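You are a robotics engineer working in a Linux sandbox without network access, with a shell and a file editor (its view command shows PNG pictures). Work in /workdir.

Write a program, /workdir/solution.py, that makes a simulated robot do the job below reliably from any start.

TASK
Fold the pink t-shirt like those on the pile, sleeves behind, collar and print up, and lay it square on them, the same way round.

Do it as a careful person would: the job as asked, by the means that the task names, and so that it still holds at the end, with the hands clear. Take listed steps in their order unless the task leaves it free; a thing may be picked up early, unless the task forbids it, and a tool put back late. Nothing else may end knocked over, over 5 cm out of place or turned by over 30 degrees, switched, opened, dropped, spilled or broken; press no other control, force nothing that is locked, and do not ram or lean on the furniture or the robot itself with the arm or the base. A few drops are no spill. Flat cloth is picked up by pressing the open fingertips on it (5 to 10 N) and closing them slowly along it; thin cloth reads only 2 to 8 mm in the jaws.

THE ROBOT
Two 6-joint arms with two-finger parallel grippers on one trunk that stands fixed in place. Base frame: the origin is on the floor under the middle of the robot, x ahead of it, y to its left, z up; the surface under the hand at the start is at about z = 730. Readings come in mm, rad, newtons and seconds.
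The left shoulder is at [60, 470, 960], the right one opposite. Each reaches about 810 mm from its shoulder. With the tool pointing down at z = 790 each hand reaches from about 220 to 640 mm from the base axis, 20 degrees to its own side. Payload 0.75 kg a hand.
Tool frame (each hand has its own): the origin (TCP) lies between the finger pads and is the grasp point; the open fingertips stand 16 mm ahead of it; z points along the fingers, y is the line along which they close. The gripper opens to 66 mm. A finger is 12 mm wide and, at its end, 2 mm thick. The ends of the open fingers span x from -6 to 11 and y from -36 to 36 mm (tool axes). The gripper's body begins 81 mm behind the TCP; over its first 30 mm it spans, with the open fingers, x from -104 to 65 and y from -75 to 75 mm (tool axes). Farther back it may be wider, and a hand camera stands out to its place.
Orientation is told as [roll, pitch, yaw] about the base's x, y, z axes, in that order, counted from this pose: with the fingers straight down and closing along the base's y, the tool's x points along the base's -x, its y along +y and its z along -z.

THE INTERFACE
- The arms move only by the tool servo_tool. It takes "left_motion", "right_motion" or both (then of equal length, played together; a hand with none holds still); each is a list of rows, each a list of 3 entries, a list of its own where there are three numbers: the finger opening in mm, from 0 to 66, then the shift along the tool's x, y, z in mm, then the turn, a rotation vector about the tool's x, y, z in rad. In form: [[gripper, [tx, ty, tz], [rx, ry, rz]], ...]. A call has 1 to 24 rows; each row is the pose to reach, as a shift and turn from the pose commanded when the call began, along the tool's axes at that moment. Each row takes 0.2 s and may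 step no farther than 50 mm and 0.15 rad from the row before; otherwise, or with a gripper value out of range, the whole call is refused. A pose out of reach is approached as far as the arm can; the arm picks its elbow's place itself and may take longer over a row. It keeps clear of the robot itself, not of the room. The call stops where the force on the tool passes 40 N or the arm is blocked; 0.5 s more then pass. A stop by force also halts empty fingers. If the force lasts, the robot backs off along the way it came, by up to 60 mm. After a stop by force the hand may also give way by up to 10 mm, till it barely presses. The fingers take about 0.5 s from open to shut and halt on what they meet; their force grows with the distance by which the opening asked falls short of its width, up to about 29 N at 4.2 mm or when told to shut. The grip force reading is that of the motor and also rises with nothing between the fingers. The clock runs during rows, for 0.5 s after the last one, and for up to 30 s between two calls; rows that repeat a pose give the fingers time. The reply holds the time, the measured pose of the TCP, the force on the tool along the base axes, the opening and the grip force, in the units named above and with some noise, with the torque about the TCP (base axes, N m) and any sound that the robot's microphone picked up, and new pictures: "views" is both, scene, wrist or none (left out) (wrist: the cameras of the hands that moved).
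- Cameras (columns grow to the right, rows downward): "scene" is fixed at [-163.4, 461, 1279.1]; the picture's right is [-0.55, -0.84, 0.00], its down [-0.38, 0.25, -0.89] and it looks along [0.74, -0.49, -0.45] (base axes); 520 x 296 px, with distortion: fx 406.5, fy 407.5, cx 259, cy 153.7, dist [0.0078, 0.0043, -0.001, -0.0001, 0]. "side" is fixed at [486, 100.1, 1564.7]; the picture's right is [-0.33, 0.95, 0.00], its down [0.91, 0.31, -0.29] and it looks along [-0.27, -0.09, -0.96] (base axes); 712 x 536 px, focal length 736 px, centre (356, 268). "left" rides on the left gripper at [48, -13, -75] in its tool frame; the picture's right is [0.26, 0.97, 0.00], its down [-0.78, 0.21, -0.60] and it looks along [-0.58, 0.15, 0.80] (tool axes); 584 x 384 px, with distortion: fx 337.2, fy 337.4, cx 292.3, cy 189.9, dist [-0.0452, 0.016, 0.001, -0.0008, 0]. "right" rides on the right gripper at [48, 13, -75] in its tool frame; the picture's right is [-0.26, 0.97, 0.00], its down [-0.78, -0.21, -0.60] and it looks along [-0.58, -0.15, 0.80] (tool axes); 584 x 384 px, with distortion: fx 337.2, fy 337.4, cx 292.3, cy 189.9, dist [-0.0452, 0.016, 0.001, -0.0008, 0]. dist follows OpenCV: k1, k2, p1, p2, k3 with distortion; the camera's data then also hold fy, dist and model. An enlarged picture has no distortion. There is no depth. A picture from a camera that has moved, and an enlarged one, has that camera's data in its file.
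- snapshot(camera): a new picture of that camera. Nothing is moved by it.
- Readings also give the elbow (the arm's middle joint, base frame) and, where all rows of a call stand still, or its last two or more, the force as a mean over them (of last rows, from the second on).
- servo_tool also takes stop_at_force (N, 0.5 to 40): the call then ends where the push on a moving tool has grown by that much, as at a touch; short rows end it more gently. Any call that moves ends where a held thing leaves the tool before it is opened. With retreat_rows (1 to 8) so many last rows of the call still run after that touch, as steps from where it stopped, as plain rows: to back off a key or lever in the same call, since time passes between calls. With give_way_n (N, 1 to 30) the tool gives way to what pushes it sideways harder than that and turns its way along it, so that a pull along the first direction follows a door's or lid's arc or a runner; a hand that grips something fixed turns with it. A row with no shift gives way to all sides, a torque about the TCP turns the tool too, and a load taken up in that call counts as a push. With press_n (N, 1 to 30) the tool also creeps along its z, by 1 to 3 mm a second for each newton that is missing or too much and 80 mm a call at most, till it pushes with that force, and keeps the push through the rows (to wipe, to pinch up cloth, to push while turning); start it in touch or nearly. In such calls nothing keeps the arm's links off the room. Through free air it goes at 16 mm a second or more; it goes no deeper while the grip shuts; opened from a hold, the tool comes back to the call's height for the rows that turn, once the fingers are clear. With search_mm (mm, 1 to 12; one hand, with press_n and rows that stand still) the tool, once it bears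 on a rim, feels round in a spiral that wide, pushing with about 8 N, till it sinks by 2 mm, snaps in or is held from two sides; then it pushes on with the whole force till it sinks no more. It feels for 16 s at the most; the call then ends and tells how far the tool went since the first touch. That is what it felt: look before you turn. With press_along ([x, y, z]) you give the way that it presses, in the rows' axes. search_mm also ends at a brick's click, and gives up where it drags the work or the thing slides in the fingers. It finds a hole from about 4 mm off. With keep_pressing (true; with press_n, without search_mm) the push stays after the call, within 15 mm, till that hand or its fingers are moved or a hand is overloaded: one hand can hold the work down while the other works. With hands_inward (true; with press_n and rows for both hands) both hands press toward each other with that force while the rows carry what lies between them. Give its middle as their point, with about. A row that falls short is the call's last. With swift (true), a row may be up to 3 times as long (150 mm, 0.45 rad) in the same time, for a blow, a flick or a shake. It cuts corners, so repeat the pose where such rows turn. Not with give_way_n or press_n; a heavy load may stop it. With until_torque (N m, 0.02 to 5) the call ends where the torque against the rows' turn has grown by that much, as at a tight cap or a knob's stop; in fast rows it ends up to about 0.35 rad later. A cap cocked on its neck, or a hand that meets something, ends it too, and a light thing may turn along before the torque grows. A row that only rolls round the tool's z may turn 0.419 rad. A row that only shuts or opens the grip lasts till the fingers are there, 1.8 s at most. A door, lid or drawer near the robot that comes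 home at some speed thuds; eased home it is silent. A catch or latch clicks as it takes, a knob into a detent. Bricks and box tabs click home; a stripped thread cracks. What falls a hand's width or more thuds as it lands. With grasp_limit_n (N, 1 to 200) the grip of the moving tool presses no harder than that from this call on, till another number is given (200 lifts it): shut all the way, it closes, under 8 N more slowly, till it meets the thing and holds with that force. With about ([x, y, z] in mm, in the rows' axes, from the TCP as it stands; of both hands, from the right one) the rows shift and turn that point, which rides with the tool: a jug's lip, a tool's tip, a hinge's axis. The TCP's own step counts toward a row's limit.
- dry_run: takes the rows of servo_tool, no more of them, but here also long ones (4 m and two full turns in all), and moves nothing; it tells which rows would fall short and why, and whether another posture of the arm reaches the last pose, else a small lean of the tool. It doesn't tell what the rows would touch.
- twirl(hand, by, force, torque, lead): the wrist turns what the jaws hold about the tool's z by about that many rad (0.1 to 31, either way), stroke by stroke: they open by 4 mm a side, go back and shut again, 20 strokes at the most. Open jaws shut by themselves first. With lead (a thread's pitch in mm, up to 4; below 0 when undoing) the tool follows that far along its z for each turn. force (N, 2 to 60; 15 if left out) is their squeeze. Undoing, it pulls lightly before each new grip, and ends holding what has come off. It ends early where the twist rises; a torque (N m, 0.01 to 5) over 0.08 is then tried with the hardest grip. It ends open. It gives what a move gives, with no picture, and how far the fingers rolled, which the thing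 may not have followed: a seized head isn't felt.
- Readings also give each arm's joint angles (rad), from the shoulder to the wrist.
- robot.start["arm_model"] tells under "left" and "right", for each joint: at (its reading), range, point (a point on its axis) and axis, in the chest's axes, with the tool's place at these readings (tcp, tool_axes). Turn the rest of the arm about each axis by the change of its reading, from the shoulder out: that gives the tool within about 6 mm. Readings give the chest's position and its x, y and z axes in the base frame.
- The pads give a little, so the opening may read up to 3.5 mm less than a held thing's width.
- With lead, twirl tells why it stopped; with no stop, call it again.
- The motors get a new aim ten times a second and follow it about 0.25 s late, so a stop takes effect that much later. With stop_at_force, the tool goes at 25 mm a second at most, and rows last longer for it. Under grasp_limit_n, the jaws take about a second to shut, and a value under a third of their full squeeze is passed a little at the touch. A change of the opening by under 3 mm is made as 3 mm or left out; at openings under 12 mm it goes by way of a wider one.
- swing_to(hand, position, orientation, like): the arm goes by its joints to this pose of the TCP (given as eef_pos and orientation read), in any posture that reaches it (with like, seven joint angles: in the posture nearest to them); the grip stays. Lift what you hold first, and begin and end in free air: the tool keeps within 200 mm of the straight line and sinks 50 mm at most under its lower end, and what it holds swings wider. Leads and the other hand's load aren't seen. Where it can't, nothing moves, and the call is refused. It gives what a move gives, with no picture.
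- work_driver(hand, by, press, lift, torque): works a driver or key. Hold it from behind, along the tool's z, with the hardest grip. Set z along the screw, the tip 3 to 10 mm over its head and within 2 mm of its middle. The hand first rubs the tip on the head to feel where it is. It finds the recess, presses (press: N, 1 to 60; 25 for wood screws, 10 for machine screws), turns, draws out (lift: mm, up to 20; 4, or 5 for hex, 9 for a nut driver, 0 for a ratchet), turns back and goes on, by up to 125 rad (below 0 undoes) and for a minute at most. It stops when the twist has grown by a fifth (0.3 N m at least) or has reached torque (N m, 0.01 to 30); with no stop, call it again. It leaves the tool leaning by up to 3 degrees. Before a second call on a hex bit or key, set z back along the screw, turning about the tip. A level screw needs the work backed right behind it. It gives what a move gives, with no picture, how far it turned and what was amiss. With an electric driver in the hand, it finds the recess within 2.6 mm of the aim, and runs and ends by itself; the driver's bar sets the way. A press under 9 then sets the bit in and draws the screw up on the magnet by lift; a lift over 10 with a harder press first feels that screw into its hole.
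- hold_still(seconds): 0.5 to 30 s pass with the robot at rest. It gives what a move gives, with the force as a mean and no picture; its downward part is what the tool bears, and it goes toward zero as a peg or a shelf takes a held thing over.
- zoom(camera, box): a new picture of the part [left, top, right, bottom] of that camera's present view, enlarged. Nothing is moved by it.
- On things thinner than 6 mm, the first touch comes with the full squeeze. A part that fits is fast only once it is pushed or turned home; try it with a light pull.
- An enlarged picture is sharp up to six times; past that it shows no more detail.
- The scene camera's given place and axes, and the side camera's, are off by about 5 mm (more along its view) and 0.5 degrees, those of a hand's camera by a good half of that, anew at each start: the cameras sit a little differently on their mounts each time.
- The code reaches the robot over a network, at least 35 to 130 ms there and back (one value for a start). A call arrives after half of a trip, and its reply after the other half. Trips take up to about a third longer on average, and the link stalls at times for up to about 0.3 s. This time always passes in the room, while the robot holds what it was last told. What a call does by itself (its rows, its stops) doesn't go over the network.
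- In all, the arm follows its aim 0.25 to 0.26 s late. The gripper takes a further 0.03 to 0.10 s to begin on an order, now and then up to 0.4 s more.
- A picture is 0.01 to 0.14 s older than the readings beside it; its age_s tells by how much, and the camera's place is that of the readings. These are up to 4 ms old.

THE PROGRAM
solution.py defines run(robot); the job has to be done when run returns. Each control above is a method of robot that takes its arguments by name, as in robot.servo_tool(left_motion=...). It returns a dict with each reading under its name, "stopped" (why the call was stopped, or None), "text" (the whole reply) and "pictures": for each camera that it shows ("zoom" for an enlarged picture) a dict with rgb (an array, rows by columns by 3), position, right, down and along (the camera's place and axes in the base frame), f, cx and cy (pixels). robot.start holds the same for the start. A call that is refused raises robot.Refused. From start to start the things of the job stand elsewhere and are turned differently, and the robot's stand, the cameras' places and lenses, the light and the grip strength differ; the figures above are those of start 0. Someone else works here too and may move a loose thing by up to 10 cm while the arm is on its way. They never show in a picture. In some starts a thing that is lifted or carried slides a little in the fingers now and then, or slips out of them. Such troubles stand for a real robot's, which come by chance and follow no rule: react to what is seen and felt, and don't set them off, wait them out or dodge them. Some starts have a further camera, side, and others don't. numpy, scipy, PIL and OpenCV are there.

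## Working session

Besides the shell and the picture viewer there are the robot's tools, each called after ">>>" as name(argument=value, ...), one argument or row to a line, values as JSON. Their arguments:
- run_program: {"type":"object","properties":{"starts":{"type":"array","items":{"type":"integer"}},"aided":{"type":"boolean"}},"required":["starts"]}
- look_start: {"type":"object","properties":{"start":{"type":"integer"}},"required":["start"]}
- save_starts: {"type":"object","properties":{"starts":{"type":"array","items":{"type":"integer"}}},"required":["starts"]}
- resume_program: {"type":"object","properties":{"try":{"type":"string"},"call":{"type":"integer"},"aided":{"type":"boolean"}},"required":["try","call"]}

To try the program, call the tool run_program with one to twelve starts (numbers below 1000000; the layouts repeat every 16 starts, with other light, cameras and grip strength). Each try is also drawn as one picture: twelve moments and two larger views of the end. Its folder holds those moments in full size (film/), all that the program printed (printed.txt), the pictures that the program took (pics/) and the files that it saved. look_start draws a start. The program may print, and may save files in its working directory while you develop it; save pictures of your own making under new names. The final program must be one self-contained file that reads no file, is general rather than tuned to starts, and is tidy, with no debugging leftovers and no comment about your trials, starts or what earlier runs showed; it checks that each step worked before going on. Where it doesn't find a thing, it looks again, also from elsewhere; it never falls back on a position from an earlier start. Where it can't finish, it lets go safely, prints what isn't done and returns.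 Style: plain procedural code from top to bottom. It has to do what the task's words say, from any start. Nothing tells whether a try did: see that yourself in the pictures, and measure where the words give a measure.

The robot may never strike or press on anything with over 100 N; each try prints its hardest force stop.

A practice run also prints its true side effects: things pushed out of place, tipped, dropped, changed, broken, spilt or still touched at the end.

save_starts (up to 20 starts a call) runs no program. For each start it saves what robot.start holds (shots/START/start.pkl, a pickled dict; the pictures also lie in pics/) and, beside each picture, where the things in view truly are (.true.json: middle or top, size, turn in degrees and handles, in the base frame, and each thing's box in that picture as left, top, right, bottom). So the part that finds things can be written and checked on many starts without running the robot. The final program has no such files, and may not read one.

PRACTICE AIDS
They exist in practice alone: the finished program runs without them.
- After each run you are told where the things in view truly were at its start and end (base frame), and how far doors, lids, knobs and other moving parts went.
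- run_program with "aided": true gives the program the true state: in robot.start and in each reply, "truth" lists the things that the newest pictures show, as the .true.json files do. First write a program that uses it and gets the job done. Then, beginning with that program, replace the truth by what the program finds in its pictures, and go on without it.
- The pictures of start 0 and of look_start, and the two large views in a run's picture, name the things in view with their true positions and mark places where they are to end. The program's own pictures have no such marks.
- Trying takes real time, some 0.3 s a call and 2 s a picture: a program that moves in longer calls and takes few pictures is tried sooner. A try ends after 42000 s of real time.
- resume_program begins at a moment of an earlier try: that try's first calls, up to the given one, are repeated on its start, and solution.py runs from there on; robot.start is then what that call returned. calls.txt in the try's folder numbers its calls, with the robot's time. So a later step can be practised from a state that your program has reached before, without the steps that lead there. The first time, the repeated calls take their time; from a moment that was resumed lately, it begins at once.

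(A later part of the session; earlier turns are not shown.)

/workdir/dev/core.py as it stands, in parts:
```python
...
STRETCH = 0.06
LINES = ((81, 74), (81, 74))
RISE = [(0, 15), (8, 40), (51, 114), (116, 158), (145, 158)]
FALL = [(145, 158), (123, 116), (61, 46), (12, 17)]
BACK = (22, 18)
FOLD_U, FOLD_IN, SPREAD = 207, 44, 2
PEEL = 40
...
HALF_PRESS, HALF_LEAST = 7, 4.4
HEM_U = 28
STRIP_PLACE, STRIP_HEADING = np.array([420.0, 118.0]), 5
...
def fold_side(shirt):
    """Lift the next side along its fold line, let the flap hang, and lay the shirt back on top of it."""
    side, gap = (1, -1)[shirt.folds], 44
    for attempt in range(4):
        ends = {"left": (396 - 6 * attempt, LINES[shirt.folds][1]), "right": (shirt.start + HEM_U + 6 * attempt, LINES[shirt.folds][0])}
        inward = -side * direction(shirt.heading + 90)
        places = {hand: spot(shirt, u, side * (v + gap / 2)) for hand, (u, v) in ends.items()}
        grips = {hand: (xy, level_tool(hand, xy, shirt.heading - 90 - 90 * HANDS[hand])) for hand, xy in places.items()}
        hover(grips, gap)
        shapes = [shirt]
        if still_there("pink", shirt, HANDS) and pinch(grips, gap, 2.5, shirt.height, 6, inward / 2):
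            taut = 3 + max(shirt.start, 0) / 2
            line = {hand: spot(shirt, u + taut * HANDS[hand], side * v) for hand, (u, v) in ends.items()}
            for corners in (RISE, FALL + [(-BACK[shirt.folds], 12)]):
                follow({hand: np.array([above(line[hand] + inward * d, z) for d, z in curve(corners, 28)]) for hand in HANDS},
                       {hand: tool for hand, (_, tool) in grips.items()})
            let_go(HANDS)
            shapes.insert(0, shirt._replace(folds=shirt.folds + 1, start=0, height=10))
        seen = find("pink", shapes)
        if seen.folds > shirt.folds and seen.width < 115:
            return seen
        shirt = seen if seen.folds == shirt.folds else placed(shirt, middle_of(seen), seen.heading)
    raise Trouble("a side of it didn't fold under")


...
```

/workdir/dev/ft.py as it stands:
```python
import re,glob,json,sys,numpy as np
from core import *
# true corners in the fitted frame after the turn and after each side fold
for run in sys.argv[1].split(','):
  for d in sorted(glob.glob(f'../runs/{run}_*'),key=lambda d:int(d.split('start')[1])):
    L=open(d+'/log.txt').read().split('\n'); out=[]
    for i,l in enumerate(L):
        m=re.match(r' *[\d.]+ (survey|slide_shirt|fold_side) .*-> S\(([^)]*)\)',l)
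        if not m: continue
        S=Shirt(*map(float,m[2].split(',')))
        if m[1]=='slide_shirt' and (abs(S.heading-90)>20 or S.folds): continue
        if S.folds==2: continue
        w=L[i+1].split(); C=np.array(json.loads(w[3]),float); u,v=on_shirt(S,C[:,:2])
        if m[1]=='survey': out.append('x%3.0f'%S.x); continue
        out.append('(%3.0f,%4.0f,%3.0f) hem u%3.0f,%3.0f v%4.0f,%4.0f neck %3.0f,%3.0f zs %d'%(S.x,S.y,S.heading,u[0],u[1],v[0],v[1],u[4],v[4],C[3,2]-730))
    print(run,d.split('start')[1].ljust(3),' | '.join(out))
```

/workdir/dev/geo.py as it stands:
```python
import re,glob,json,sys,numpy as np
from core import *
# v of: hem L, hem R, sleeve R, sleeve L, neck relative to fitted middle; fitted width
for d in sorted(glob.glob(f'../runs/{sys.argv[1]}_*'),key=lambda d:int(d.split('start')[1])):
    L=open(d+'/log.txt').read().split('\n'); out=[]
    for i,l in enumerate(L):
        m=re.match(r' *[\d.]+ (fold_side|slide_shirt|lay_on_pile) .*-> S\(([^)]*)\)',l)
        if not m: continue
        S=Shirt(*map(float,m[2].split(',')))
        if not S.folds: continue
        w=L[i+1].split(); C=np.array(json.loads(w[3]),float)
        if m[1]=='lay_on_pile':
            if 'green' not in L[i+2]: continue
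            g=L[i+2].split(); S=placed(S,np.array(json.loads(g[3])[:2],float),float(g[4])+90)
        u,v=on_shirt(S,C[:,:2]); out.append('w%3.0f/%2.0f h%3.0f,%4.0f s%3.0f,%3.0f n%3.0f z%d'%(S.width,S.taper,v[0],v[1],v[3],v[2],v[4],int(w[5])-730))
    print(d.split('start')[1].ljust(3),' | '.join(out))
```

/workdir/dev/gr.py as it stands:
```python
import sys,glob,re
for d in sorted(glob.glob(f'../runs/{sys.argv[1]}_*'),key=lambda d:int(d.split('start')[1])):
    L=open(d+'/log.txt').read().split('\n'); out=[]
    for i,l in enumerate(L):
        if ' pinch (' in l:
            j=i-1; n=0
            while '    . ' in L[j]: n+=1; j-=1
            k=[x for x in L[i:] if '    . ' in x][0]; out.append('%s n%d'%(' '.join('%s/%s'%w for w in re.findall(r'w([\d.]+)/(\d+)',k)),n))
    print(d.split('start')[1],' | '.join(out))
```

```bash
cd /workdir/dev; python ft.py 025; python geo.py 025; rm -f a.png; python st.py 025 fold_side:1 6 300; cp a.png b.png; python me.py 025
```

```text
025 14  x443 | (400,  43, 87) hem u 10,  8 v 168,-164 neck 439,  2 zs -43 | (383,  47, 86) hem u 11,  7 v  59,-170 neck 437, -1 zs 1
025 17  x455 | (398, 105, 88) hem u  7,  1 v 166,-166 neck 435, -2 zs -43 | (379, 111, 87) hem u  2,  3 v  61,-173 neck 433, -6 zs 1
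025 18  x439 | (398,  46, 88) hem u  5,  3 v 168,-164 neck 435,  0 zs 2 | (380,  46, 88) hem u 10, -0 v  59,-167 neck 432, -8 zs 1
025 19  x412 | (399,  45, 87) hem u  5,  2 v 162,-169 neck 436, -5 zs 3 | (375,  51, 88) hem u  2, -2 v  57,-173 neck 433,-13 zs 1
025 21  x489 | (395,  45, 87) hem u  3, 12 v 163,-166 neck 427, -8 zs -37 | (374,  58, 86) hem u -2, -1 v  34,-173 neck 422,-15 zs 1
025 22  x456 | (395,  44, 88) hem u 10,  9 v 162,-170 neck 441,  2 zs 2 | (381,  47, 88) hem u  5,  9 v  69,-176 neck 437, -4 zs 1
025 23  x451 | (397,  56, 88) hem u  8,  1 v 162,-170 neck 436, -7 zs 2 | (381,  61, 88) hem u  7,  4 v  41,-177 neck 436,-13 zs 1
025 24  x407 | (394,  47, 88) hem u  5,  9 v 163,-167 neck 433, -5 zs 2 | (366,  52, 89) hem u  1,  4 v  49,-168 neck 432,-16 zs 1
025 25  x429 | (396,  44, 89) hem u  6,  4 v 158,-172 neck 437, -2 zs 3 | (376,  48, 89) hem u  9,  5 v  56,-177 neck 434,-11 zs 1
025 27  x453 | (399,  47, 85) hem u 13, 16 v 164,-166 neck 431, -5 zs -28 | (383,  53, 84) hem u  1, 12 v  58,-177 neck 432, -7 zs 1
025 28  x473 | (400,  44, 87) hem u  4, -1 v 168,-164 neck 432,  2 zs -41 | (384,  52, 87) hem u  0, -3 v  65,-169 neck 429, -7 zs 1
025 29  x487 | (392,  46, 88) hem u  9, 12 v 164,-166 neck 433, -8 zs -43 | (365,  56, 86) hem u  2, 12 v  62,-178 neck 430, -9 zs 1
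14  w 91/-0 h 59,-170 s-26,-253 n -1 z25 | w 93/-1 h 67, -41 s-28, 42 n -1 z32 | w 95/-5 h 69, -48 s-22, 42 n -5 z26 | w 95/13 h 76, -36 s  3, 10 n-18 z81
17  w 90/-5 h 61,-173 s 43,-258 n -6 z26 | w 96/-6 h 71, -56 s 46, 40 n -3 z26 | w 97/-8 h 66, -60 s 46, 40 n -6 z24 | w 96/20 h112, -86 s 46, 25 n-12 z85
18  w 96/-2 h 59,-167 s-29,-257 n -8 z26 | w 97/-3 h 58, -45 s-33, 41 n -6 z27 | w 97/-3 h 51, -45 s-31, 40 n-13 z27 | w 97/22 h 91, -83 s 38,  7 n-19 z86
19  w 93/-4 h 57,-173 s 18,-264 n-13 z20 | w 99/-4 h 66, -72 s 23, 35 n -6 z22 | w 96/-5 h 66, -70 s 25, 35 n-11 z22 | w100/ 5 h125, -69 s 38,  9 n-16 z80
21  w 87/ 1 h 34,-173 s-46,-263 n-15 z21 | w 88/-3 h 35, -44 s-57, 37 n-11 z27 | w 90/-5 h 37, -44 s-62, 30 n-22 z24 | w 93/12 h 66, -27 s  2, 24 n-12 z82
22  w 93/-0 h 69,-176 s  3,-257 n -4 z28 | w 98/-9 h 80, -57 s  3, 42 n-10 z24 | w100/-9 h 76, -48 s 13, 47 n -6 z23 | w115/ 6 h131, -84 s 46, 20 n-20 z92
23  w 90/-6 h 41,-177 s-44,-263 n-13 z19 | w 88/-13 h 49, -61 s-67, 33 n  2 z31 | w 89/-15 h 55, -52 s-61, 35 n -1 z26 | w 96/ 0 h107, -55 s  2, 36 n-12 z90
24  w 91/-8 h 49,-168 s-32,-262 n-16 z20 | w 93/-10 h 60, -65 s-41, 34 n -9 z26 | w 93/-10 h 56, -64 s-35, 39 n -8 z25 | w 99/-1 h 67, -66 s -9, 23 n-19 z85
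25  w 89/-4 h 56,-177 s-50,-261 n-11 z25 | w 88/-8 h 55, -54 s-64, 40 n -4 z29 | w 88/-12 h 59, -49 s-57, 44 n -0 z27 | w 92/11 h 65, -60 s-13, 31 n -7 z79
27  w 92/-2 h 58,-177 s-43,-259 n -7 z28 | w 95/-5 h 59, -54 s-44, 41 n -7 z23 | w 95/-7 h 62, -48 s-39, 42 n-15 z22
28  w 89/-2 h 65,-169 s-42,-258 n -7 z25 | w 93/-5 h 65, -49 s-43, 55 n -3 z24 | w 93/-4 h 42, -47 s-49, 50 n-13 z22 | w 91/19 h 66, -28 s  1, 27 n-23 z83
29  w 95/-10 h 62,-178 s 45,-259 n -9 z23 | w 95/-10 h 72, -73 s 49, 48 n -6 z31 | w 99/-11 h 75, -68 s 53, 50 n -7 z30 | w101/ 1 h133, -60 s 35, 33 n-21 z82
025_14  size 210x236 w 191/197/210 edges L+18 R +4 N+10 F -4 out  8, 4 fill 0.86 neck  98,-18 h39 BACK: (22, 6)
025_17  size 238x254 w 208/216/237 edges L+28 R+20 N +4 F+20 out 18, 5 fill 0.84 neck 115,-12 h43 BACK: (22, 18)
025_18  size 237x238 w 201/213/237 edges L+28 R+20 N +4 F +6 out 15,10 fill 0.83 neck 105,-19 h44 BACK: (22, 18), RISE: (22, 42)
025_19  size 243x240 w 188/210/235 edges L+32 R+22 N +4 F +6 out 26,13 fill 0.78 neck 105,-16 h38 BACK: (32, 28), RISE: (22, 42)
025_21  size 222x220 w 185/198/220 edges L+24 R+10 N -8 F -2 out 14, 9 fill 0.85 neck  95,-12 h40 BACK: (22, 6)
025_22  size 255x228 w 212/224/253 edges L+42 R+24 N +6 F -8 out 24,10 fill 0.83 neck  94,-20 h50 CUT BACK: (22, 18)
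025_23  size 220x250 w 182/190/220 edges L+28 R +4 N+12 F +8 out 24, 6 fill 0.82 neck 106,-12 h48 BACK: (22, 18), RISE: (22, 42)
025_24  size 210x231 w 192/195/210 edges L +2 R+18 N -2 F +4 out  9, 7 fill 0.87 neck  97,-19 h43 BACK: (32, 28), RISE: (22, 42)
025_25  size 205x240 w 186/195/204 edges L+10 R +6 N +8 F +4 out  5, 5 fill 0.88 neck 107, -7 h37 BACK: (22, 6)
025_27  size 216x233 w 191/199/216 edges L+28 R -2 N +4 F +0 out 12, 6 fill 0.86 neck 100, -8 h41 BACK: (22, 18)
025_28  size 208x242 w 189/199/207 edges L+14 R +4 N +4 F +8 out  7, 2 fill 0.86 neck 104,-23 h41 BACK: (22, 18), RISE: (22, 42)
025_29  size 248x233 w 205/215/245 edges L+50 R+10 N+12 F -8 out 28, 8 fill 0.82 neck  95,-21 h40 BACK: (32, 28), RISE: (22, 42)
```

View /workdir/dev/a.png

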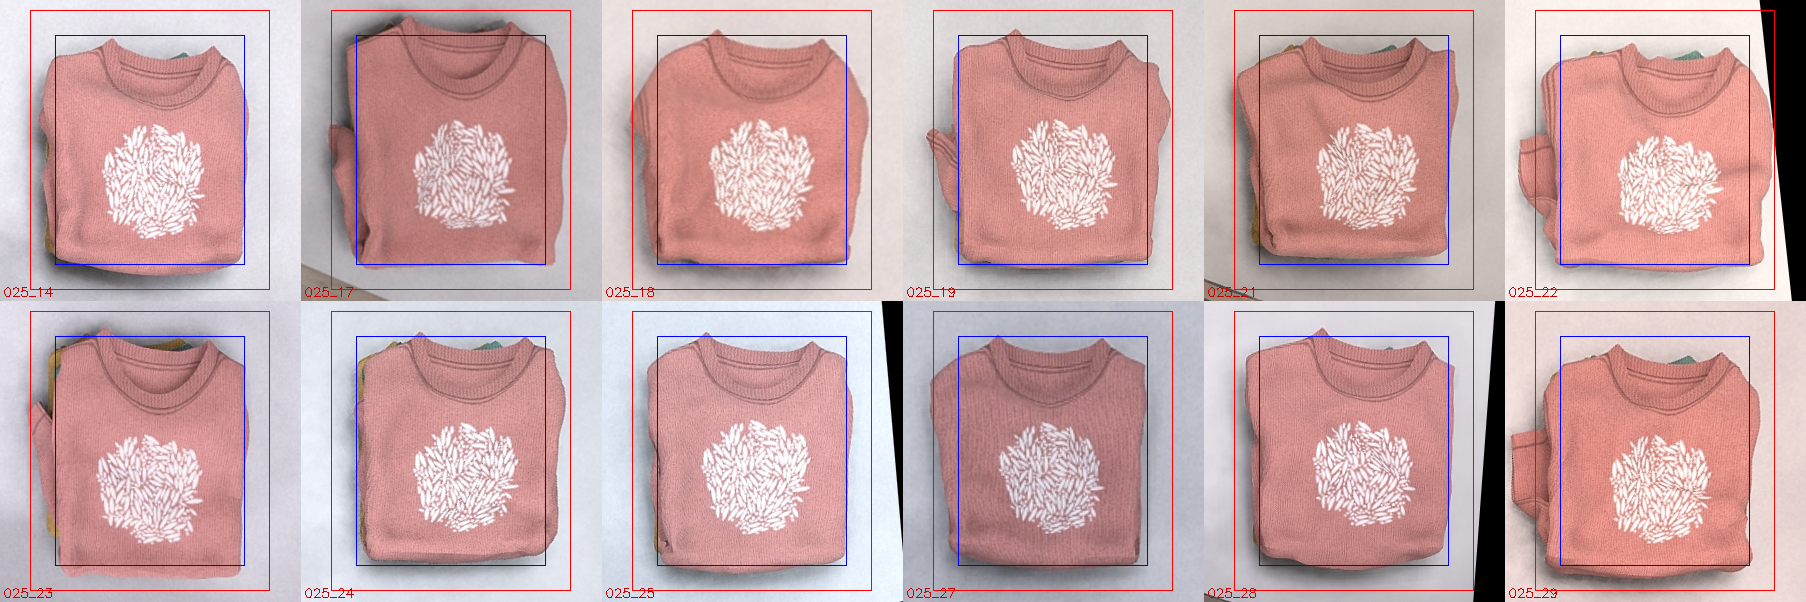

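View /workdir/dev/b.png

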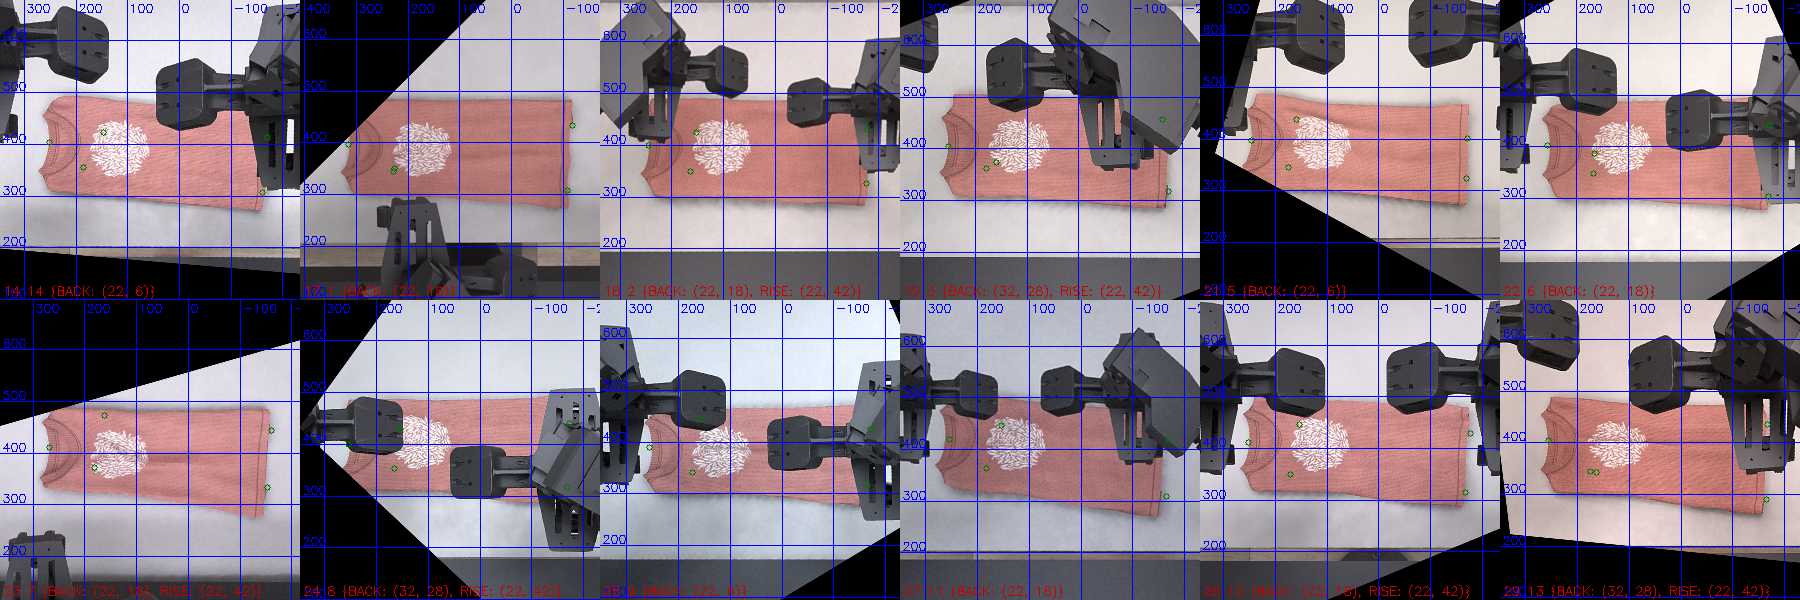

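```bash
cd /workdir/dev; python - <<'E'
s=open('core.py').read()
def rep(a,b):
    global s
    assert s.count(a)==1,(s.count(a),a); s=s.replace(a,b)
rep('''LINES = ((81, 74), (81, 74))
RISE = [(0, 15), (8, 40), (51, 114), (116, 158), (145, 158)]
FALL = [(145, 158), (123, 116), (61, 46), (12, 17)]
BACK = (22, 18)
''','''SIDES = ((72, 66, 155, 170, 14, 0), (76, 72, 145, 158, 10, 0))
''')
rep('''    side, gap = (1, -1)[shirt.folds], 44
''','''    side, gap = (1, -1)[shirt.folds], 44
    at_hem, at_shoulder, reach, lift, beyond, gentle = SIDES[shirt.folds]
    rise = [(0, 15), (8, 40), (0.35 * reach, 0.72 * lift), (0.8 * reach, lift), (reach, lift)]
    if gentle:
        rise = [(0, 15), (20, 42), (0.48 * reach, 0.66 * lift), (0.82 * reach, 0.97 * lift), (reach, lift)]
    fall = [(reach, lift), (reach - 22, lift - 42), (0.42 * reach, 46), (12, 17), (-beyond, 12)]
''')
rep('''LINES[shirt.folds][1]), "right": (shirt.start + HEM_U + 6 * attempt, LINES[shirt.folds][0])}''','''at_shoulder), "right": (shirt.start + HEM_U + 6 * attempt, at_hem)}''')
rep('''(RISE, FALL + [(-BACK[shirt.folds], 12)])''','(rise, fall)')
rep('HEM_U = 28','HEM_U = 22')
open('core.py','w').write(s)
E
cat > v4.py <<'E'
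VA=[dict(SIDES=((72,66,155,172,14,0),(76,72,145,158,10,0))),dict(SIDES=((68,62,162,178,18,0),(72,69,145,160,14,1))),dict(SIDES=((74,68,155,170,8,0),(77,74,145,158,6,1)))]
VARIANTS={L:VA[k%3] for k,L in enumerate((14,1,2,3,5,6,7,8,9,11,12,13))}
E
cat core.py tail.py v4.py > ../solution.py; sed -i "s/\[:44\]/.replace(' ','')[6:60]/" me.py; python fk.py 0 12 | grep -v lay_on
```

```text
0 (438, -336) -9 pushes [([433, -338], -5, 19, -95)] t 152 calls 89
12 (540, -391) -25 pushes [([518, -412], 1, 21, -88), ([552, -413], -6, 7, -6)] t 166 calls 97
```

>>> run_program(
  starts=[14,17,18,19,21,22,23,24,25,27,28,29],
  aided=true,
)

```text
start 14: the program ran to its end; ended at 174 s after 154 calls; force stops 0; side effects: none; picture: runs/026_start14/film.png
truly, at the start (base frame, mm): stencilled pink t-shirt middle [449.0, -34.0, 732.0], its own corners (two of the hem, then the upper outer ends) [[225.0, 142.0, 732.0], [211.0, -191.0, 732.0], [553.0, -291.0, 733.0], [574.0, 213.0, 733.0]], the middle of its top edge [652.0, -43.0, 732.0], 100% lying open; folded green t-shirt middle [383.0, -454.0, 761.0], turned -99.0 degrees; folded yellow t-shirt middle [393.0, -457.0, 740.0], turned -101.0 degrees
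truly, at the end (base frame, mm): stencilled pink t-shirt middle [357.0, -439.0, 786.0], its own corners (two of the hem, then the upper outer ends) [[424.0, -364.0, 772.0], [412.0, -504.0, 783.0], [429.0, -429.0, 781.0], [401.0, -438.0, 777.0]], the middle of its top edge [484.0, -475.0, 774.0], 30% lying open; folded green t-shirt middle [376.0, -446.0, 761.0], turned -100.0 degrees; folded yellow t-shirt middle [387.0, -448.0, 740.0], turned -103.0 degrees
L 14 {'SIDES': ((72, 66, 155, 172, 14, 0), (76, 72, 145, 158, 10, 0))}
t 173.9

start 17: the program ran to its end; ended at 191 s after 153 calls; force stops 0; side effects: none; picture: runs/026_start17/film.png
truly, at the start (base frame, mm): stencilled pink t-shirt middle [463.0, 142.0, 732.0], its own corners (two of the hem, then the upper outer ends) [[226.0, 301.0, 732.0], [237.0, -32.0, 732.0], [586.0, -106.0, 733.0], [569.0, 398.0, 733.0]], the middle of its top edge [666.0, 149.0, 732.0], 100% lying open; folded green t-shirt middle [475.0, -314.0, 761.0], turned -61.0 degrees; folded yellow t-shirt middle [481.0, -309.0, 740.0], turned -64.0 degrees
truly, at the end (base frame, mm): stencilled pink t-shirt middle [457.0, -316.0, 787.0], its own corners (two of the hem, then the upper outer ends) [[502.0, -248.0, 773.0], [518.0, -314.0, 775.0], [508.0, -257.0, 780.0], [523.0, -307.0, 772.0]], the middle of its top edge [569.0, -259.0, 773.0], 29% lying open; folded green t-shirt middle [469.0, -310.0, 761.0], turned -59.0 degrees; folded yellow t-shirt middle [476.0, -306.0, 740.0], turned -63.0 degrees; shut orange tin middle [358.0, -608.0, 740.0], turned -110.0 degrees; shut purple tin middle [300.0, -670.0, 740.0], turned -78.0 degrees; shut green tin middle [407.0, -675.0, 740.0], turned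 -85.0 degrees
L 1 {'SIDES': ((68, 62, 162, 178, 18, 0), (72, 69, 145, 160, 14, 1))}
t 191.3

start 18: the program ran to its end; ended at 180 s after 159 calls; force stops 0; side effects: none; picture: runs/026_start18/film.png
truly, at the start (base frame, mm): stencilled pink t-shirt middle [446.0, -35.0, 732.0], its own corners (two of the hem, then the upper outer ends) [[213.0, 130.0, 732.0], [216.0, -203.0, 732.0], [563.0, -286.0, 733.0], [559.0, 218.0, 733.0]], the middle of its top edge [649.0, -34.0, 732.0], 100% lying open; folded green t-shirt middle [422.0, -545.0, 761.0], turned -60.0 degrees; folded yellow t-shirt middle [428.0, -540.0, 740.0], turned -62.0 degrees
truly, at the end (base frame, mm): stencilled pink t-shirt middle [417.0, -545.0, 786.0], its own corners (two of the hem, then the upper outer ends) [[478.0, -485.0, 778.0], [514.0, -567.0, 773.0], [471.0, -485.0, 786.0], [452.0, -547.0, 776.0]], the middle of its top edge [520.0, -477.0, 773.0], 29% lying open; folded green t-shirt middle [442.0, -534.0, 761.0], turned -60.0 degrees; folded yellow t-shirt middle [449.0, -529.0, 740.0], turned -64.0 degrees
L 2 {'SIDES': ((74, 68, 155, 170, 8, 0), (77, 74, 145, 158, 6, 1))}
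t 180.1

start 19: the program ran to its end; ended at 179 s after 157 calls; force stops 0; side effects: none; picture: runs/026_start19/film.png
truly, at the start (base frame, mm): stencilled pink t-shirt middle [424.0, 12.0, 732.0], its own corners (two of the hem, then the upper outer ends) [[192.0, 177.0, 732.0], [194.0, -156.0, 732.0], [540.0, -239.0, 733.0], [537.0, 265.0, 733.0]], the middle of its top edge [627.0, 13.0, 732.0], 100% lying open; folded green t-shirt middle [439.0, -445.0, 761.0], turned -109.0 degrees; folded yellow t-shirt middle [449.0, -443.0, 740.0], turned -112.0 degrees
truly, at the end (base frame, mm): stencilled pink t-shirt middle [425.0, -434.0, 788.0], its own corners (two of the hem, then the upper outer ends) [[483.0, -419.0, 776.0], [488.0, -490.0, 776.0], [489.0, -411.0, 783.0], [457.0, -434.0, 772.0]], the middle of its top edge [541.0, -473.0, 773.0], 29% lying open; folded green t-shirt middle [444.0, -445.0, 761.0], turned -104.0 degrees; folded yellow t-shirt middle [455.0, -445.0, 740.0], turned -107.0 degrees
L 3 {'SIDES': ((72, 66, 155, 172, 14, 0), (76, 72, 145, 158, 10, 0))}
t 178.5

start 21: the program ran to its end; ended at 204 s after 170 calls; force stops 0; side effects: none; picture: runs/026_start21/film.png
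truly, at the start (base frame, mm): stencilled pink t-shirt middle [497.0, -88.0, 732.0], its own corners (two of the hem, then the upper outer ends) [[298.0, 116.0, 732.0], [240.0, -212.0, 732.0], [567.0, -356.0, 733.0], [653.0, 141.0, 733.0]], the middle of its top edge [697.0, -123.0, 732.0], 100% lying open
truly, at the end (base frame, mm): stencilled pink t-shirt middle [505.0, -537.0, 788.0], its own corners (two of the hem, then the upper outer ends) [[560.0, -482.0, 773.0], [571.0, -547.0, 773.0], [552.0, -499.0, 788.0], [562.0, -565.0, 785.0]], the middle of its top edge [616.0, -505.0, 773.0], 25% lying open; folded green t-shirt middle [522.0, -530.0, 761.0], turned -68.0 degrees; folded yellow t-shirt middle [531.0, -522.0, 740.0], turned -71.0 degrees
L 5 {'SIDES': ((68, 62, 162, 178, 18, 0), (72, 69, 145, 160, 14, 1))}
t 203.4

start 22: the program ran to its end; ended at 159 s after 151 calls; force stops 0; side effects: none; picture: runs/026_start22/film.png
truly, at the start (base frame, mm): stencilled pink t-shirt middle [465.0, 115.0, 732.0], its own corners (two of the hem, then the upper outer ends) [[226.0, 271.0, 732.0], [242.0, -62.0, 732.0], [592.0, -131.0, 733.0], [568.0, 373.0, 733.0]], the middle of its top edge [668.0, 125.0, 732.0], 100% lying open; folded green t-shirt middle [398.0, -393.0, 761.0], turned -101.0 degrees; folded yellow t-shirt middle [407.0, -395.0, 740.0], turned -104.0 degrees
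truly, at the end (base frame, mm): stencilled pink t-shirt middle [380.0, -378.0, 785.0], its own corners (two of the hem, then the upper outer ends) [[464.0, -349.0, 775.0], [426.0, -462.0, 783.0], [447.0, -360.0, 789.0], [440.0, -396.0, 773.0]], the middle of its top edge [500.0, -417.0, 773.0], 30% lying open; folded green t-shirt middle [395.0, -386.0, 761.0], turned -104.0 degrees; folded yellow t-shirt middle [405.0, -387.0, 740.0], turned -105.0 degrees; shut orange tin middle [308.0, -658.0, 740.0], turned -110.0 degrees
L 6 {'SIDES': ((74, 68, 155, 170, 8, 0), (77, 74, 145, 158, 6, 1))}
t 159.3

start 23: the program ran to its end; ended at 176 s after 156 calls; force stops 0; side effects: none; picture: runs/026_start23/film.png
truly, at the start (base frame, mm): stencilled pink t-shirt middle [463.0, 129.0, 732.0], its own corners (two of the hem, then the upper outer ends) [[204.0, 248.0, 732.0], [268.0, -79.0, 732.0], [624.0, -96.0, 732.0], [527.0, 399.0, 733.0]], the middle of its top edge [662.0, 169.0, 732.0], 100% lying open; folded green t-shirt middle [440.0, -347.0, 761.0], turned -86.0 degrees; folded yellow t-shirt middle [452.0, -340.0, 740.0], turned -89.0 degrees
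truly, at the end (base frame, mm): stencilled pink t-shirt middle [425.0, -344.0, 785.0], its own corners (two of the hem, then the upper outer ends) [[485.0, -245.0, 765.0], [490.0, -409.0, 776.0], [493.0, -309.0, 777.0], [491.0, -346.0, 773.0]], the middle of its top edge [548.0, -342.0, 773.0], 30% lying open; folded green t-shirt middle [440.0, -344.0, 761.0], turned -86.0 degrees; folded yellow t-shirt middle [452.0, -337.0, 740.0], turned -89.0 degrees; shut orange tin middle [308.0, -608.0, 740.0], turned -110.0 degrees; shut green tin middle [357.0, -675.0, 740.0], turned -85.0 degrees; shut purple tin middle [250.0, -670.0, 740.0], turned -78.0 degrees
L 7 {'SIDES': ((72, 66, 155, 172, 14, 0), (76, 72, 145, 158, 10, 0))}
t 175.6

start 24: the program ran to its end; ended at 201 s after 174 calls; force stops 0; side effects: none; picture: runs/026_start24/film.png
truly, at the start (base frame, mm): stencilled pink t-shirt middle [417.0, -122.0, 732.0], its own corners (two of the hem, then the upper outer ends) [[180.0, 37.0, 732.0], [191.0, -295.0, 732.0], [540.0, -370.0, 733.0], [522.0, 134.0, 732.0]], the middle of its top edge [620.0, -115.0, 732.0], 100% lying open; folded green t-shirt middle [430.0, -580.0, 761.0], turned -84.0 degrees; folded yellow t-shirt middle [442.0, -571.0, 740.0], turned -87.0 degrees
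truly, at the end (base frame, mm): stencilled pink t-shirt middle [408.0, -581.0, 787.0], its own corners (two of the hem, then the upper outer ends) [[471.0, -503.0, 780.0], [487.0, -618.0, 780.0], [477.0, -541.0, 786.0], [443.0, -593.0, 777.0]], the middle of its top edge [533.0, -599.0, 773.0], 28% lying open; folded green t-shirt middle [429.0, -579.0, 761.0], turned -86.0 degrees; folded yellow t-shirt middle [441.0, -572.0, 740.0], turned -88.0 degrees
L 8 {'SIDES': ((68, 62, 162, 178, 18, 0), (72, 69, 145, 160, 14, 1))}
t 200.8

start 25: the program ran to its end; ended at 192 s after 162 calls; force stops 0; side effects: none; picture: runs/026_start25/film.png
truly, at the start (base frame, mm): stencilled pink t-shirt middle [440.0, 121.0, 732.0], its own corners (two of the hem, then the upper outer ends) [[242.0, 326.0, 732.0], [183.0, -2.0, 732.0], [508.0, -148.0, 733.0], [598.0, 349.0, 733.0]], the middle of its top edge [640.0, 85.0, 732.0], 100% lying open; folded green t-shirt middle [495.0, -423.0, 761.0], turned -115.0 degrees; folded yellow t-shirt middle [504.0, -419.0, 740.0], turned -118.0 degrees
truly, at the end (base frame, mm): stencilled pink t-shirt middle [486.0, -413.0, 789.0], its own corners (two of the hem, then the upper outer ends) [[542.0, -402.0, 774.0], [557.0, -462.0, 777.0], [543.0, -378.0, 796.0], [540.0, -452.0, 785.0]], the middle of its top edge [596.0, -447.0, 773.0], 27% lying open; folded green t-shirt middle [502.0, -424.0, 761.0], turned -102.0 degrees; folded yellow t-shirt middle [511.0, -425.0, 740.0], turned -105.0 degrees; shut orange tin middle [308.0, -658.0, 740.0], turned -110.0 degrees
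L 9 {'SIDES': ((74, 68, 155, 170, 8, 0), (77, 74, 145, 158, 6, 1))}
t 191.7

start 27: the program ran to its end; ended at 197 s after 169 calls; force stops 0; side effects: none; picture: runs/026_start27/film.png
truly, at the start (base frame, mm): stencilled pink t-shirt middle [464.0, -64.0, 732.0], its own corners (two of the hem, then the upper outer ends) [[233.0, 103.0, 732.0], [232.0, -230.0, 732.0], [578.0, -317.0, 733.0], [579.0, 188.0, 733.0]], the middle of its top edge [667.0, -64.0, 732.0], 100% lying open
truly, at the end (base frame, mm): stencilled pink t-shirt middle [436.0, -512.0, 785.0], its own corners (two of the hem, then the upper outer ends) [[503.0, -462.0, 776.0], [501.0, -558.0, 777.0], [507.0, -490.0, 776.0], [481.0, -533.0, 777.0]], the middle of its top edge [559.0, -525.0, 773.0], 30% lying open; folded green t-shirt middle [453.0, -511.0, 761.0], turned -88.0 degrees; folded yellow t-shirt middle [464.0, -507.0, 740.0], turned -92.0 degrees
L 11 {'SIDES': ((72, 66, 155, 172, 14, 0), (76, 72, 145, 158, 10, 0))}
t 196.4

start 28: the program ran to its end; ended at 213 s after 177 calls; force stops 0; side effects: none; picture: runs/026_start28/film.png
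truly, at the start (base frame, mm): stencilled pink t-shirt middle [481.0, 138.0, 732.0], its own corners (two of the hem, then the upper outer ends) [[270.0, 330.0, 732.0], [232.0, -1.0, 732.0], [567.0, -125.0, 733.0], [623.0, 376.0, 733.0]], the middle of its top edge [683.0, 116.0, 732.0], 100% lying open
truly, at the end (base frame, mm): stencilled pink t-shirt middle [537.0, -381.0, 785.0], its own corners (two of the hem, then the upper outer ends) [[619.0, -340.0, 777.0], [602.0, -436.0, 779.0], [608.0, -356.0, 785.0], [617.0, -408.0, 773.0]], the middle of its top edge [654.0, -412.0, 773.0], 29% lying open; folded green t-shirt middle [558.0, -386.0, 761.0], turned -98.0 degrees; folded yellow t-shirt middle [566.0, -390.0, 740.0], turned -98.0 degrees; shut orange tin middle [358.0, -658.0, 740.0], turned -110.0 degrees; shut purple tin middle [300.0, -720.0, 740.0], turned -78.0 degrees
L 12 {'SIDES': ((68, 62, 162, 178, 18, 0), (72, 69, 145, 160, 14, 1))}
t 212.4

start 29: the program ran to its end; ended at 207 s after 173 calls; force stops 0; side effects: none; picture: runs/026_start29/film.png
truly, at the start (base frame, mm): stencilled pink t-shirt middle [499.0, -105.0, 732.0], its own corners (two of the hem, then the upper outer ends) [[305.0, 104.0, 732.0], [239.0, -223.0, 732.0], [562.0, -375.0, 733.0], [661.0, 120.0, 733.0]], the middle of its top edge [698.0, -145.0, 732.0], 100% lying open; folded green t-shirt middle [475.0, -528.0, 761.0], turned -60.0 degrees; folded yellow t-shirt middle [481.0, -523.0, 740.0], turned -63.0 degrees
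truly, at the end (base frame, mm): stencilled pink t-shirt middle [469.0, -531.0, 787.0], its own corners (two of the hem, then the upper outer ends) [[533.0, -458.0, 776.0], [549.0, -539.0, 779.0], [507.0, -474.0, 788.0], [523.0, -532.0, 776.0]], the middle of its top edge [583.0, -492.0, 773.0], 28% lying open; folded green t-shirt middle [493.0, -524.0, 761.0], turned -62.0 degrees; folded yellow t-shirt middle [499.0, -517.0, 740.0], turned -64.0 degrees
L 13 {'SIDES': ((74, 68, 155, 170, 8, 0), (77, 74, 145, 158, 6, 1))}
t 206.8
```

```bash
cd /workdir/dev; python geo.py 026; rm -f a.png; python st.py 026 fold_side:1 6 300; cp a.png b.png; python me.py 026; python gr.py 026
```

```text
14  w 77/-5 h 31,-170 s-20,-255 n -7 z20 | w 85/-7 h 41, -27 s-16, 46 n  8 z24 | w 85/-7 h 44, -27 s-12, 47 n  6 z23 | w 89/10 h 89, -51 s 12, 26 n -8 z91
17  w 75/-1 h 29,-174 s-21,-258 n-11 z22 | w 78/-7 h 28, -33 s-39, 36 n  4 z29 | w 77/-6 h 23, -27 s-43, 35 n -6 z27 | w 76/42 h 37, -27 s-24, 26 n -6 z86
18  w 79/ 2 h 31,-168 s-45,-257 n -9 z22 | w 88/-0 h 31, -26 s-51, 37 n  6 z29 | w 88/-1 h 31, -24 s-45, 40 n -2 z25 | w 87/17 h 25, -64 s-16, 28 n 11 z91
19  w 80/-1 h 28,-174 s 21,-264 n-12 z21 | w 87/-2 h 29, -33 s 27, 48 n -1 z29 | w 87/-2 h 29, -26 s 31, 48 n -4 z25 | w 93/ 6 h 34, -33 s 14, 43 n -4 z87
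21  w 79/-10 h 35,-177 s-60,-266 n-20 z19 | w 75/-5 h 15, -22 s-76,  3 n -7 z27 | w 75/-4 h 12, -18 s-83, -4 n-18 z27 | w 78/17 h 30, -34 s-48, 18 n-12 z85
22  w 75/ 0 h 25,-172 s-22,-259 n-14 z22 | w 83/-6 h 28, -32 s-36, 37 n  9 z28 | w 83/-5 h 30, -23 s-28, 43 n 10 z24 | w 87/23 h 54, -65 s  2, 38 n -3 z83
23  w 77/-3 h 30,-175 s-34,-264 n-17 z19 | w 81/-11 h 34, -43 s-49, 22 n  4 z27 | w 81/-12 h 36, -35 s-46, 25 n  2 z25 | w 83/30 h 98, -68 s -5, 32 n -5 z85
24  w 76/-11 h 52,-174 s-48,-266 n-19 z30 | w 80/-11 h 33, -37 s -7, 46 n -8 z31 | w 81/-12 h 34, -29 s -4, 49 n-12 z27 | w 88/ 4 h 74, -42 s-14, 35 n-27 z87
25  w 76/-4 h 22,-180 s-55,-259 n-17 z22 | w 84/-8 h 22, -42 s-65, 41 n -2 z29 | w 85/-9 h 29, -33 s-56, 44 n -2 z27 | w 85/15 h 31, -24 s-18, 54 n -0 z85
27  w 76/ 4 h 30,-177 s-62,-262 n-12 z26 | w 87/-5 h 30, -37 s-67, 41 n -9 z26 | w 88/-6 h 31, -38 s-64, 43 n-13 z23 | w 86/25 h 48, -49 s-22, 19 n-17 z81
28  w 77/-1 h 15,-169 s  0,-258 n -8 z22 | w 74/-3 h  0, -12 s-25, 17 n  7 z31 | w 75/-3 h -2, -14 s-29, 12 n -0 z27 | w 74/36 h 55, -43 s-13, 36 n-13 z85
29  w 77/-6 h 29,-175 s-58,-261 n-23 z23 | w 84/-6 h 28, -33 s-70, 42 n -4 z27 | w 82/-5 h 28, -23 s-66, 44 n -9 z27 | w 80/25 h 38, -40 s-21, 38 n-15 z88
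026_14  size 203x249 w 168/188/200 edges L+12 R +2 N+12 F +8 out 11, 7 fill 0.85 neck 111, -8 h49 ((72,66,155,172,14,0),(76,72,145,158,10,0))
026_17  size 206x251 w 168/184/204 edges L +8 R+10 N +6 F+16 out 14, 7 fill 0.84 neck 112, -6 h44 ((68,62,162,178,18,0),(72,69,145,160,14,1))
026_18  size 207x230 w 176/186/204 edges L+12 R +6 N +6 F -6 out 14, 7 fill 0.85 neck  96, 11 h49 ((74,68,155,170,8,0),(77,74,145,158,6,1))
026_19  size 200x236 w 177/185/199 edges L+10 R +2 N +6 F +2 out  7, 6 fill 0.87 neck 100, -4 h45 ((72,66,155,172,14,0),(76,72,145,158,10,0))
026_21  size 184x230 w 153/173/182 edges L -8 R +4 N +2 F -0 out  4, 9 fill 0.86 neck  97,-12 h43 ((68,62,162,178,18,0),(72,69,145,160,14,1))
026_22  size 205x242 w 172/188/203 edges L+12 R +4 N +8 F +4 out 14, 4 fill 0.87 neck 109, -3 h41 ((74,68,155,170,8,0),(77,74,145,158,6,1))
026_23  size 219x244 w 169/185/217 edges L+22 R +8 N+10 F +6 out 22,12 fill 0.81 neck 108, -5 h43 ((72,66,155,172,14,0),(76,72,145,158,10,0))
026_24  size 211x241 w 168/179/209 edges L+10 R+12 N -2 F+14 out 25, 8 fill 0.79 neck 103,-27 h45 ((68,62,162,178,18,0),(72,69,145,160,14,1))
026_25  size 193x231 w 176/180/191 edges L +6 R -2 N +8 F -6 out 11, 2 fill 0.88 neck  98, -0 h43 ((74,68,155,170,8,0),(77,74,145,158,6,1))
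026_27  size 210x236 w 174/197/210 edges L+16 R +6 N +0 F +6 out  5,11 fill 0.85 neck 105,-17 h39 ((72,66,155,172,14,0),(76,72,145,158,10,0))
026_28  size 208x240 w 150/190/208 edges L+14 R +4 N+10 F +2 out  9, 9 fill 0.82 neck 100,-13 h43 ((68,62,162,178,18,0),(72,69,145,160,14,1))
026_29  size 198x235 w 166/178/198 edges L+12 R -4 N+14 F -8 out 12, 8 fill 0.83 neck  95,-15 h46 ((74,68,155,170,8,0),(77,74,145,158,6,1))
14 3.8/32 3.4/32 n5 | 2.9/32 3.0/32 n6 | 5.7/26 6.6/24 n5
17 3.9/20 5.1/3 n5 | 4.2/5 3.6/20 n6 | 4.8/20 6.5/9 n6
18 3.6/33 3.3/33 n6 | 3.3/33 3.0/33 n7 | 6.9/26 6.3/26 n6
19 3.3/30 3.3/30 n6 | 3.3/31 3.3/26 n7 | 5.5/31 6.8/25 n7
21 3.4/33 3.1/33 n5 | 3.2/33 3.6/24 n6 | 5.0/30 6.6/28 n5
22 3.6/33 3.2/33 n5 | 3.6/33 3.2/33 n6 | 6.1/27 6.1/27 n5
23 3.9/23 4.1/6 n6 | 3.6/9 3.7/9 n7 | 6.6/8 7.1/8 n7
24 3.5/28 3.3/27 n6 | 3.3/28 3.3/28 n7 | 5.7/23 6.4/23 n6
25 3.4/29 3.4/29 n5 | 4.4/29 3.4/29 n6 | 5.4/26 5.4/25 n5
27 3.8/27 3.5/27 n6 | 4.1/26 3.5/27 n6 | 6.4/10 7.0/13 n5
28 3.5/33 3.5/33 n5 | 3.0/32 3.0/33 n6 | 3.5/33 5.9/27 n12
29 4.0/6 3.9/22 n5 | 3.8/22 3.8/8 n7 | 6.5/9 8.0/9 n6
```

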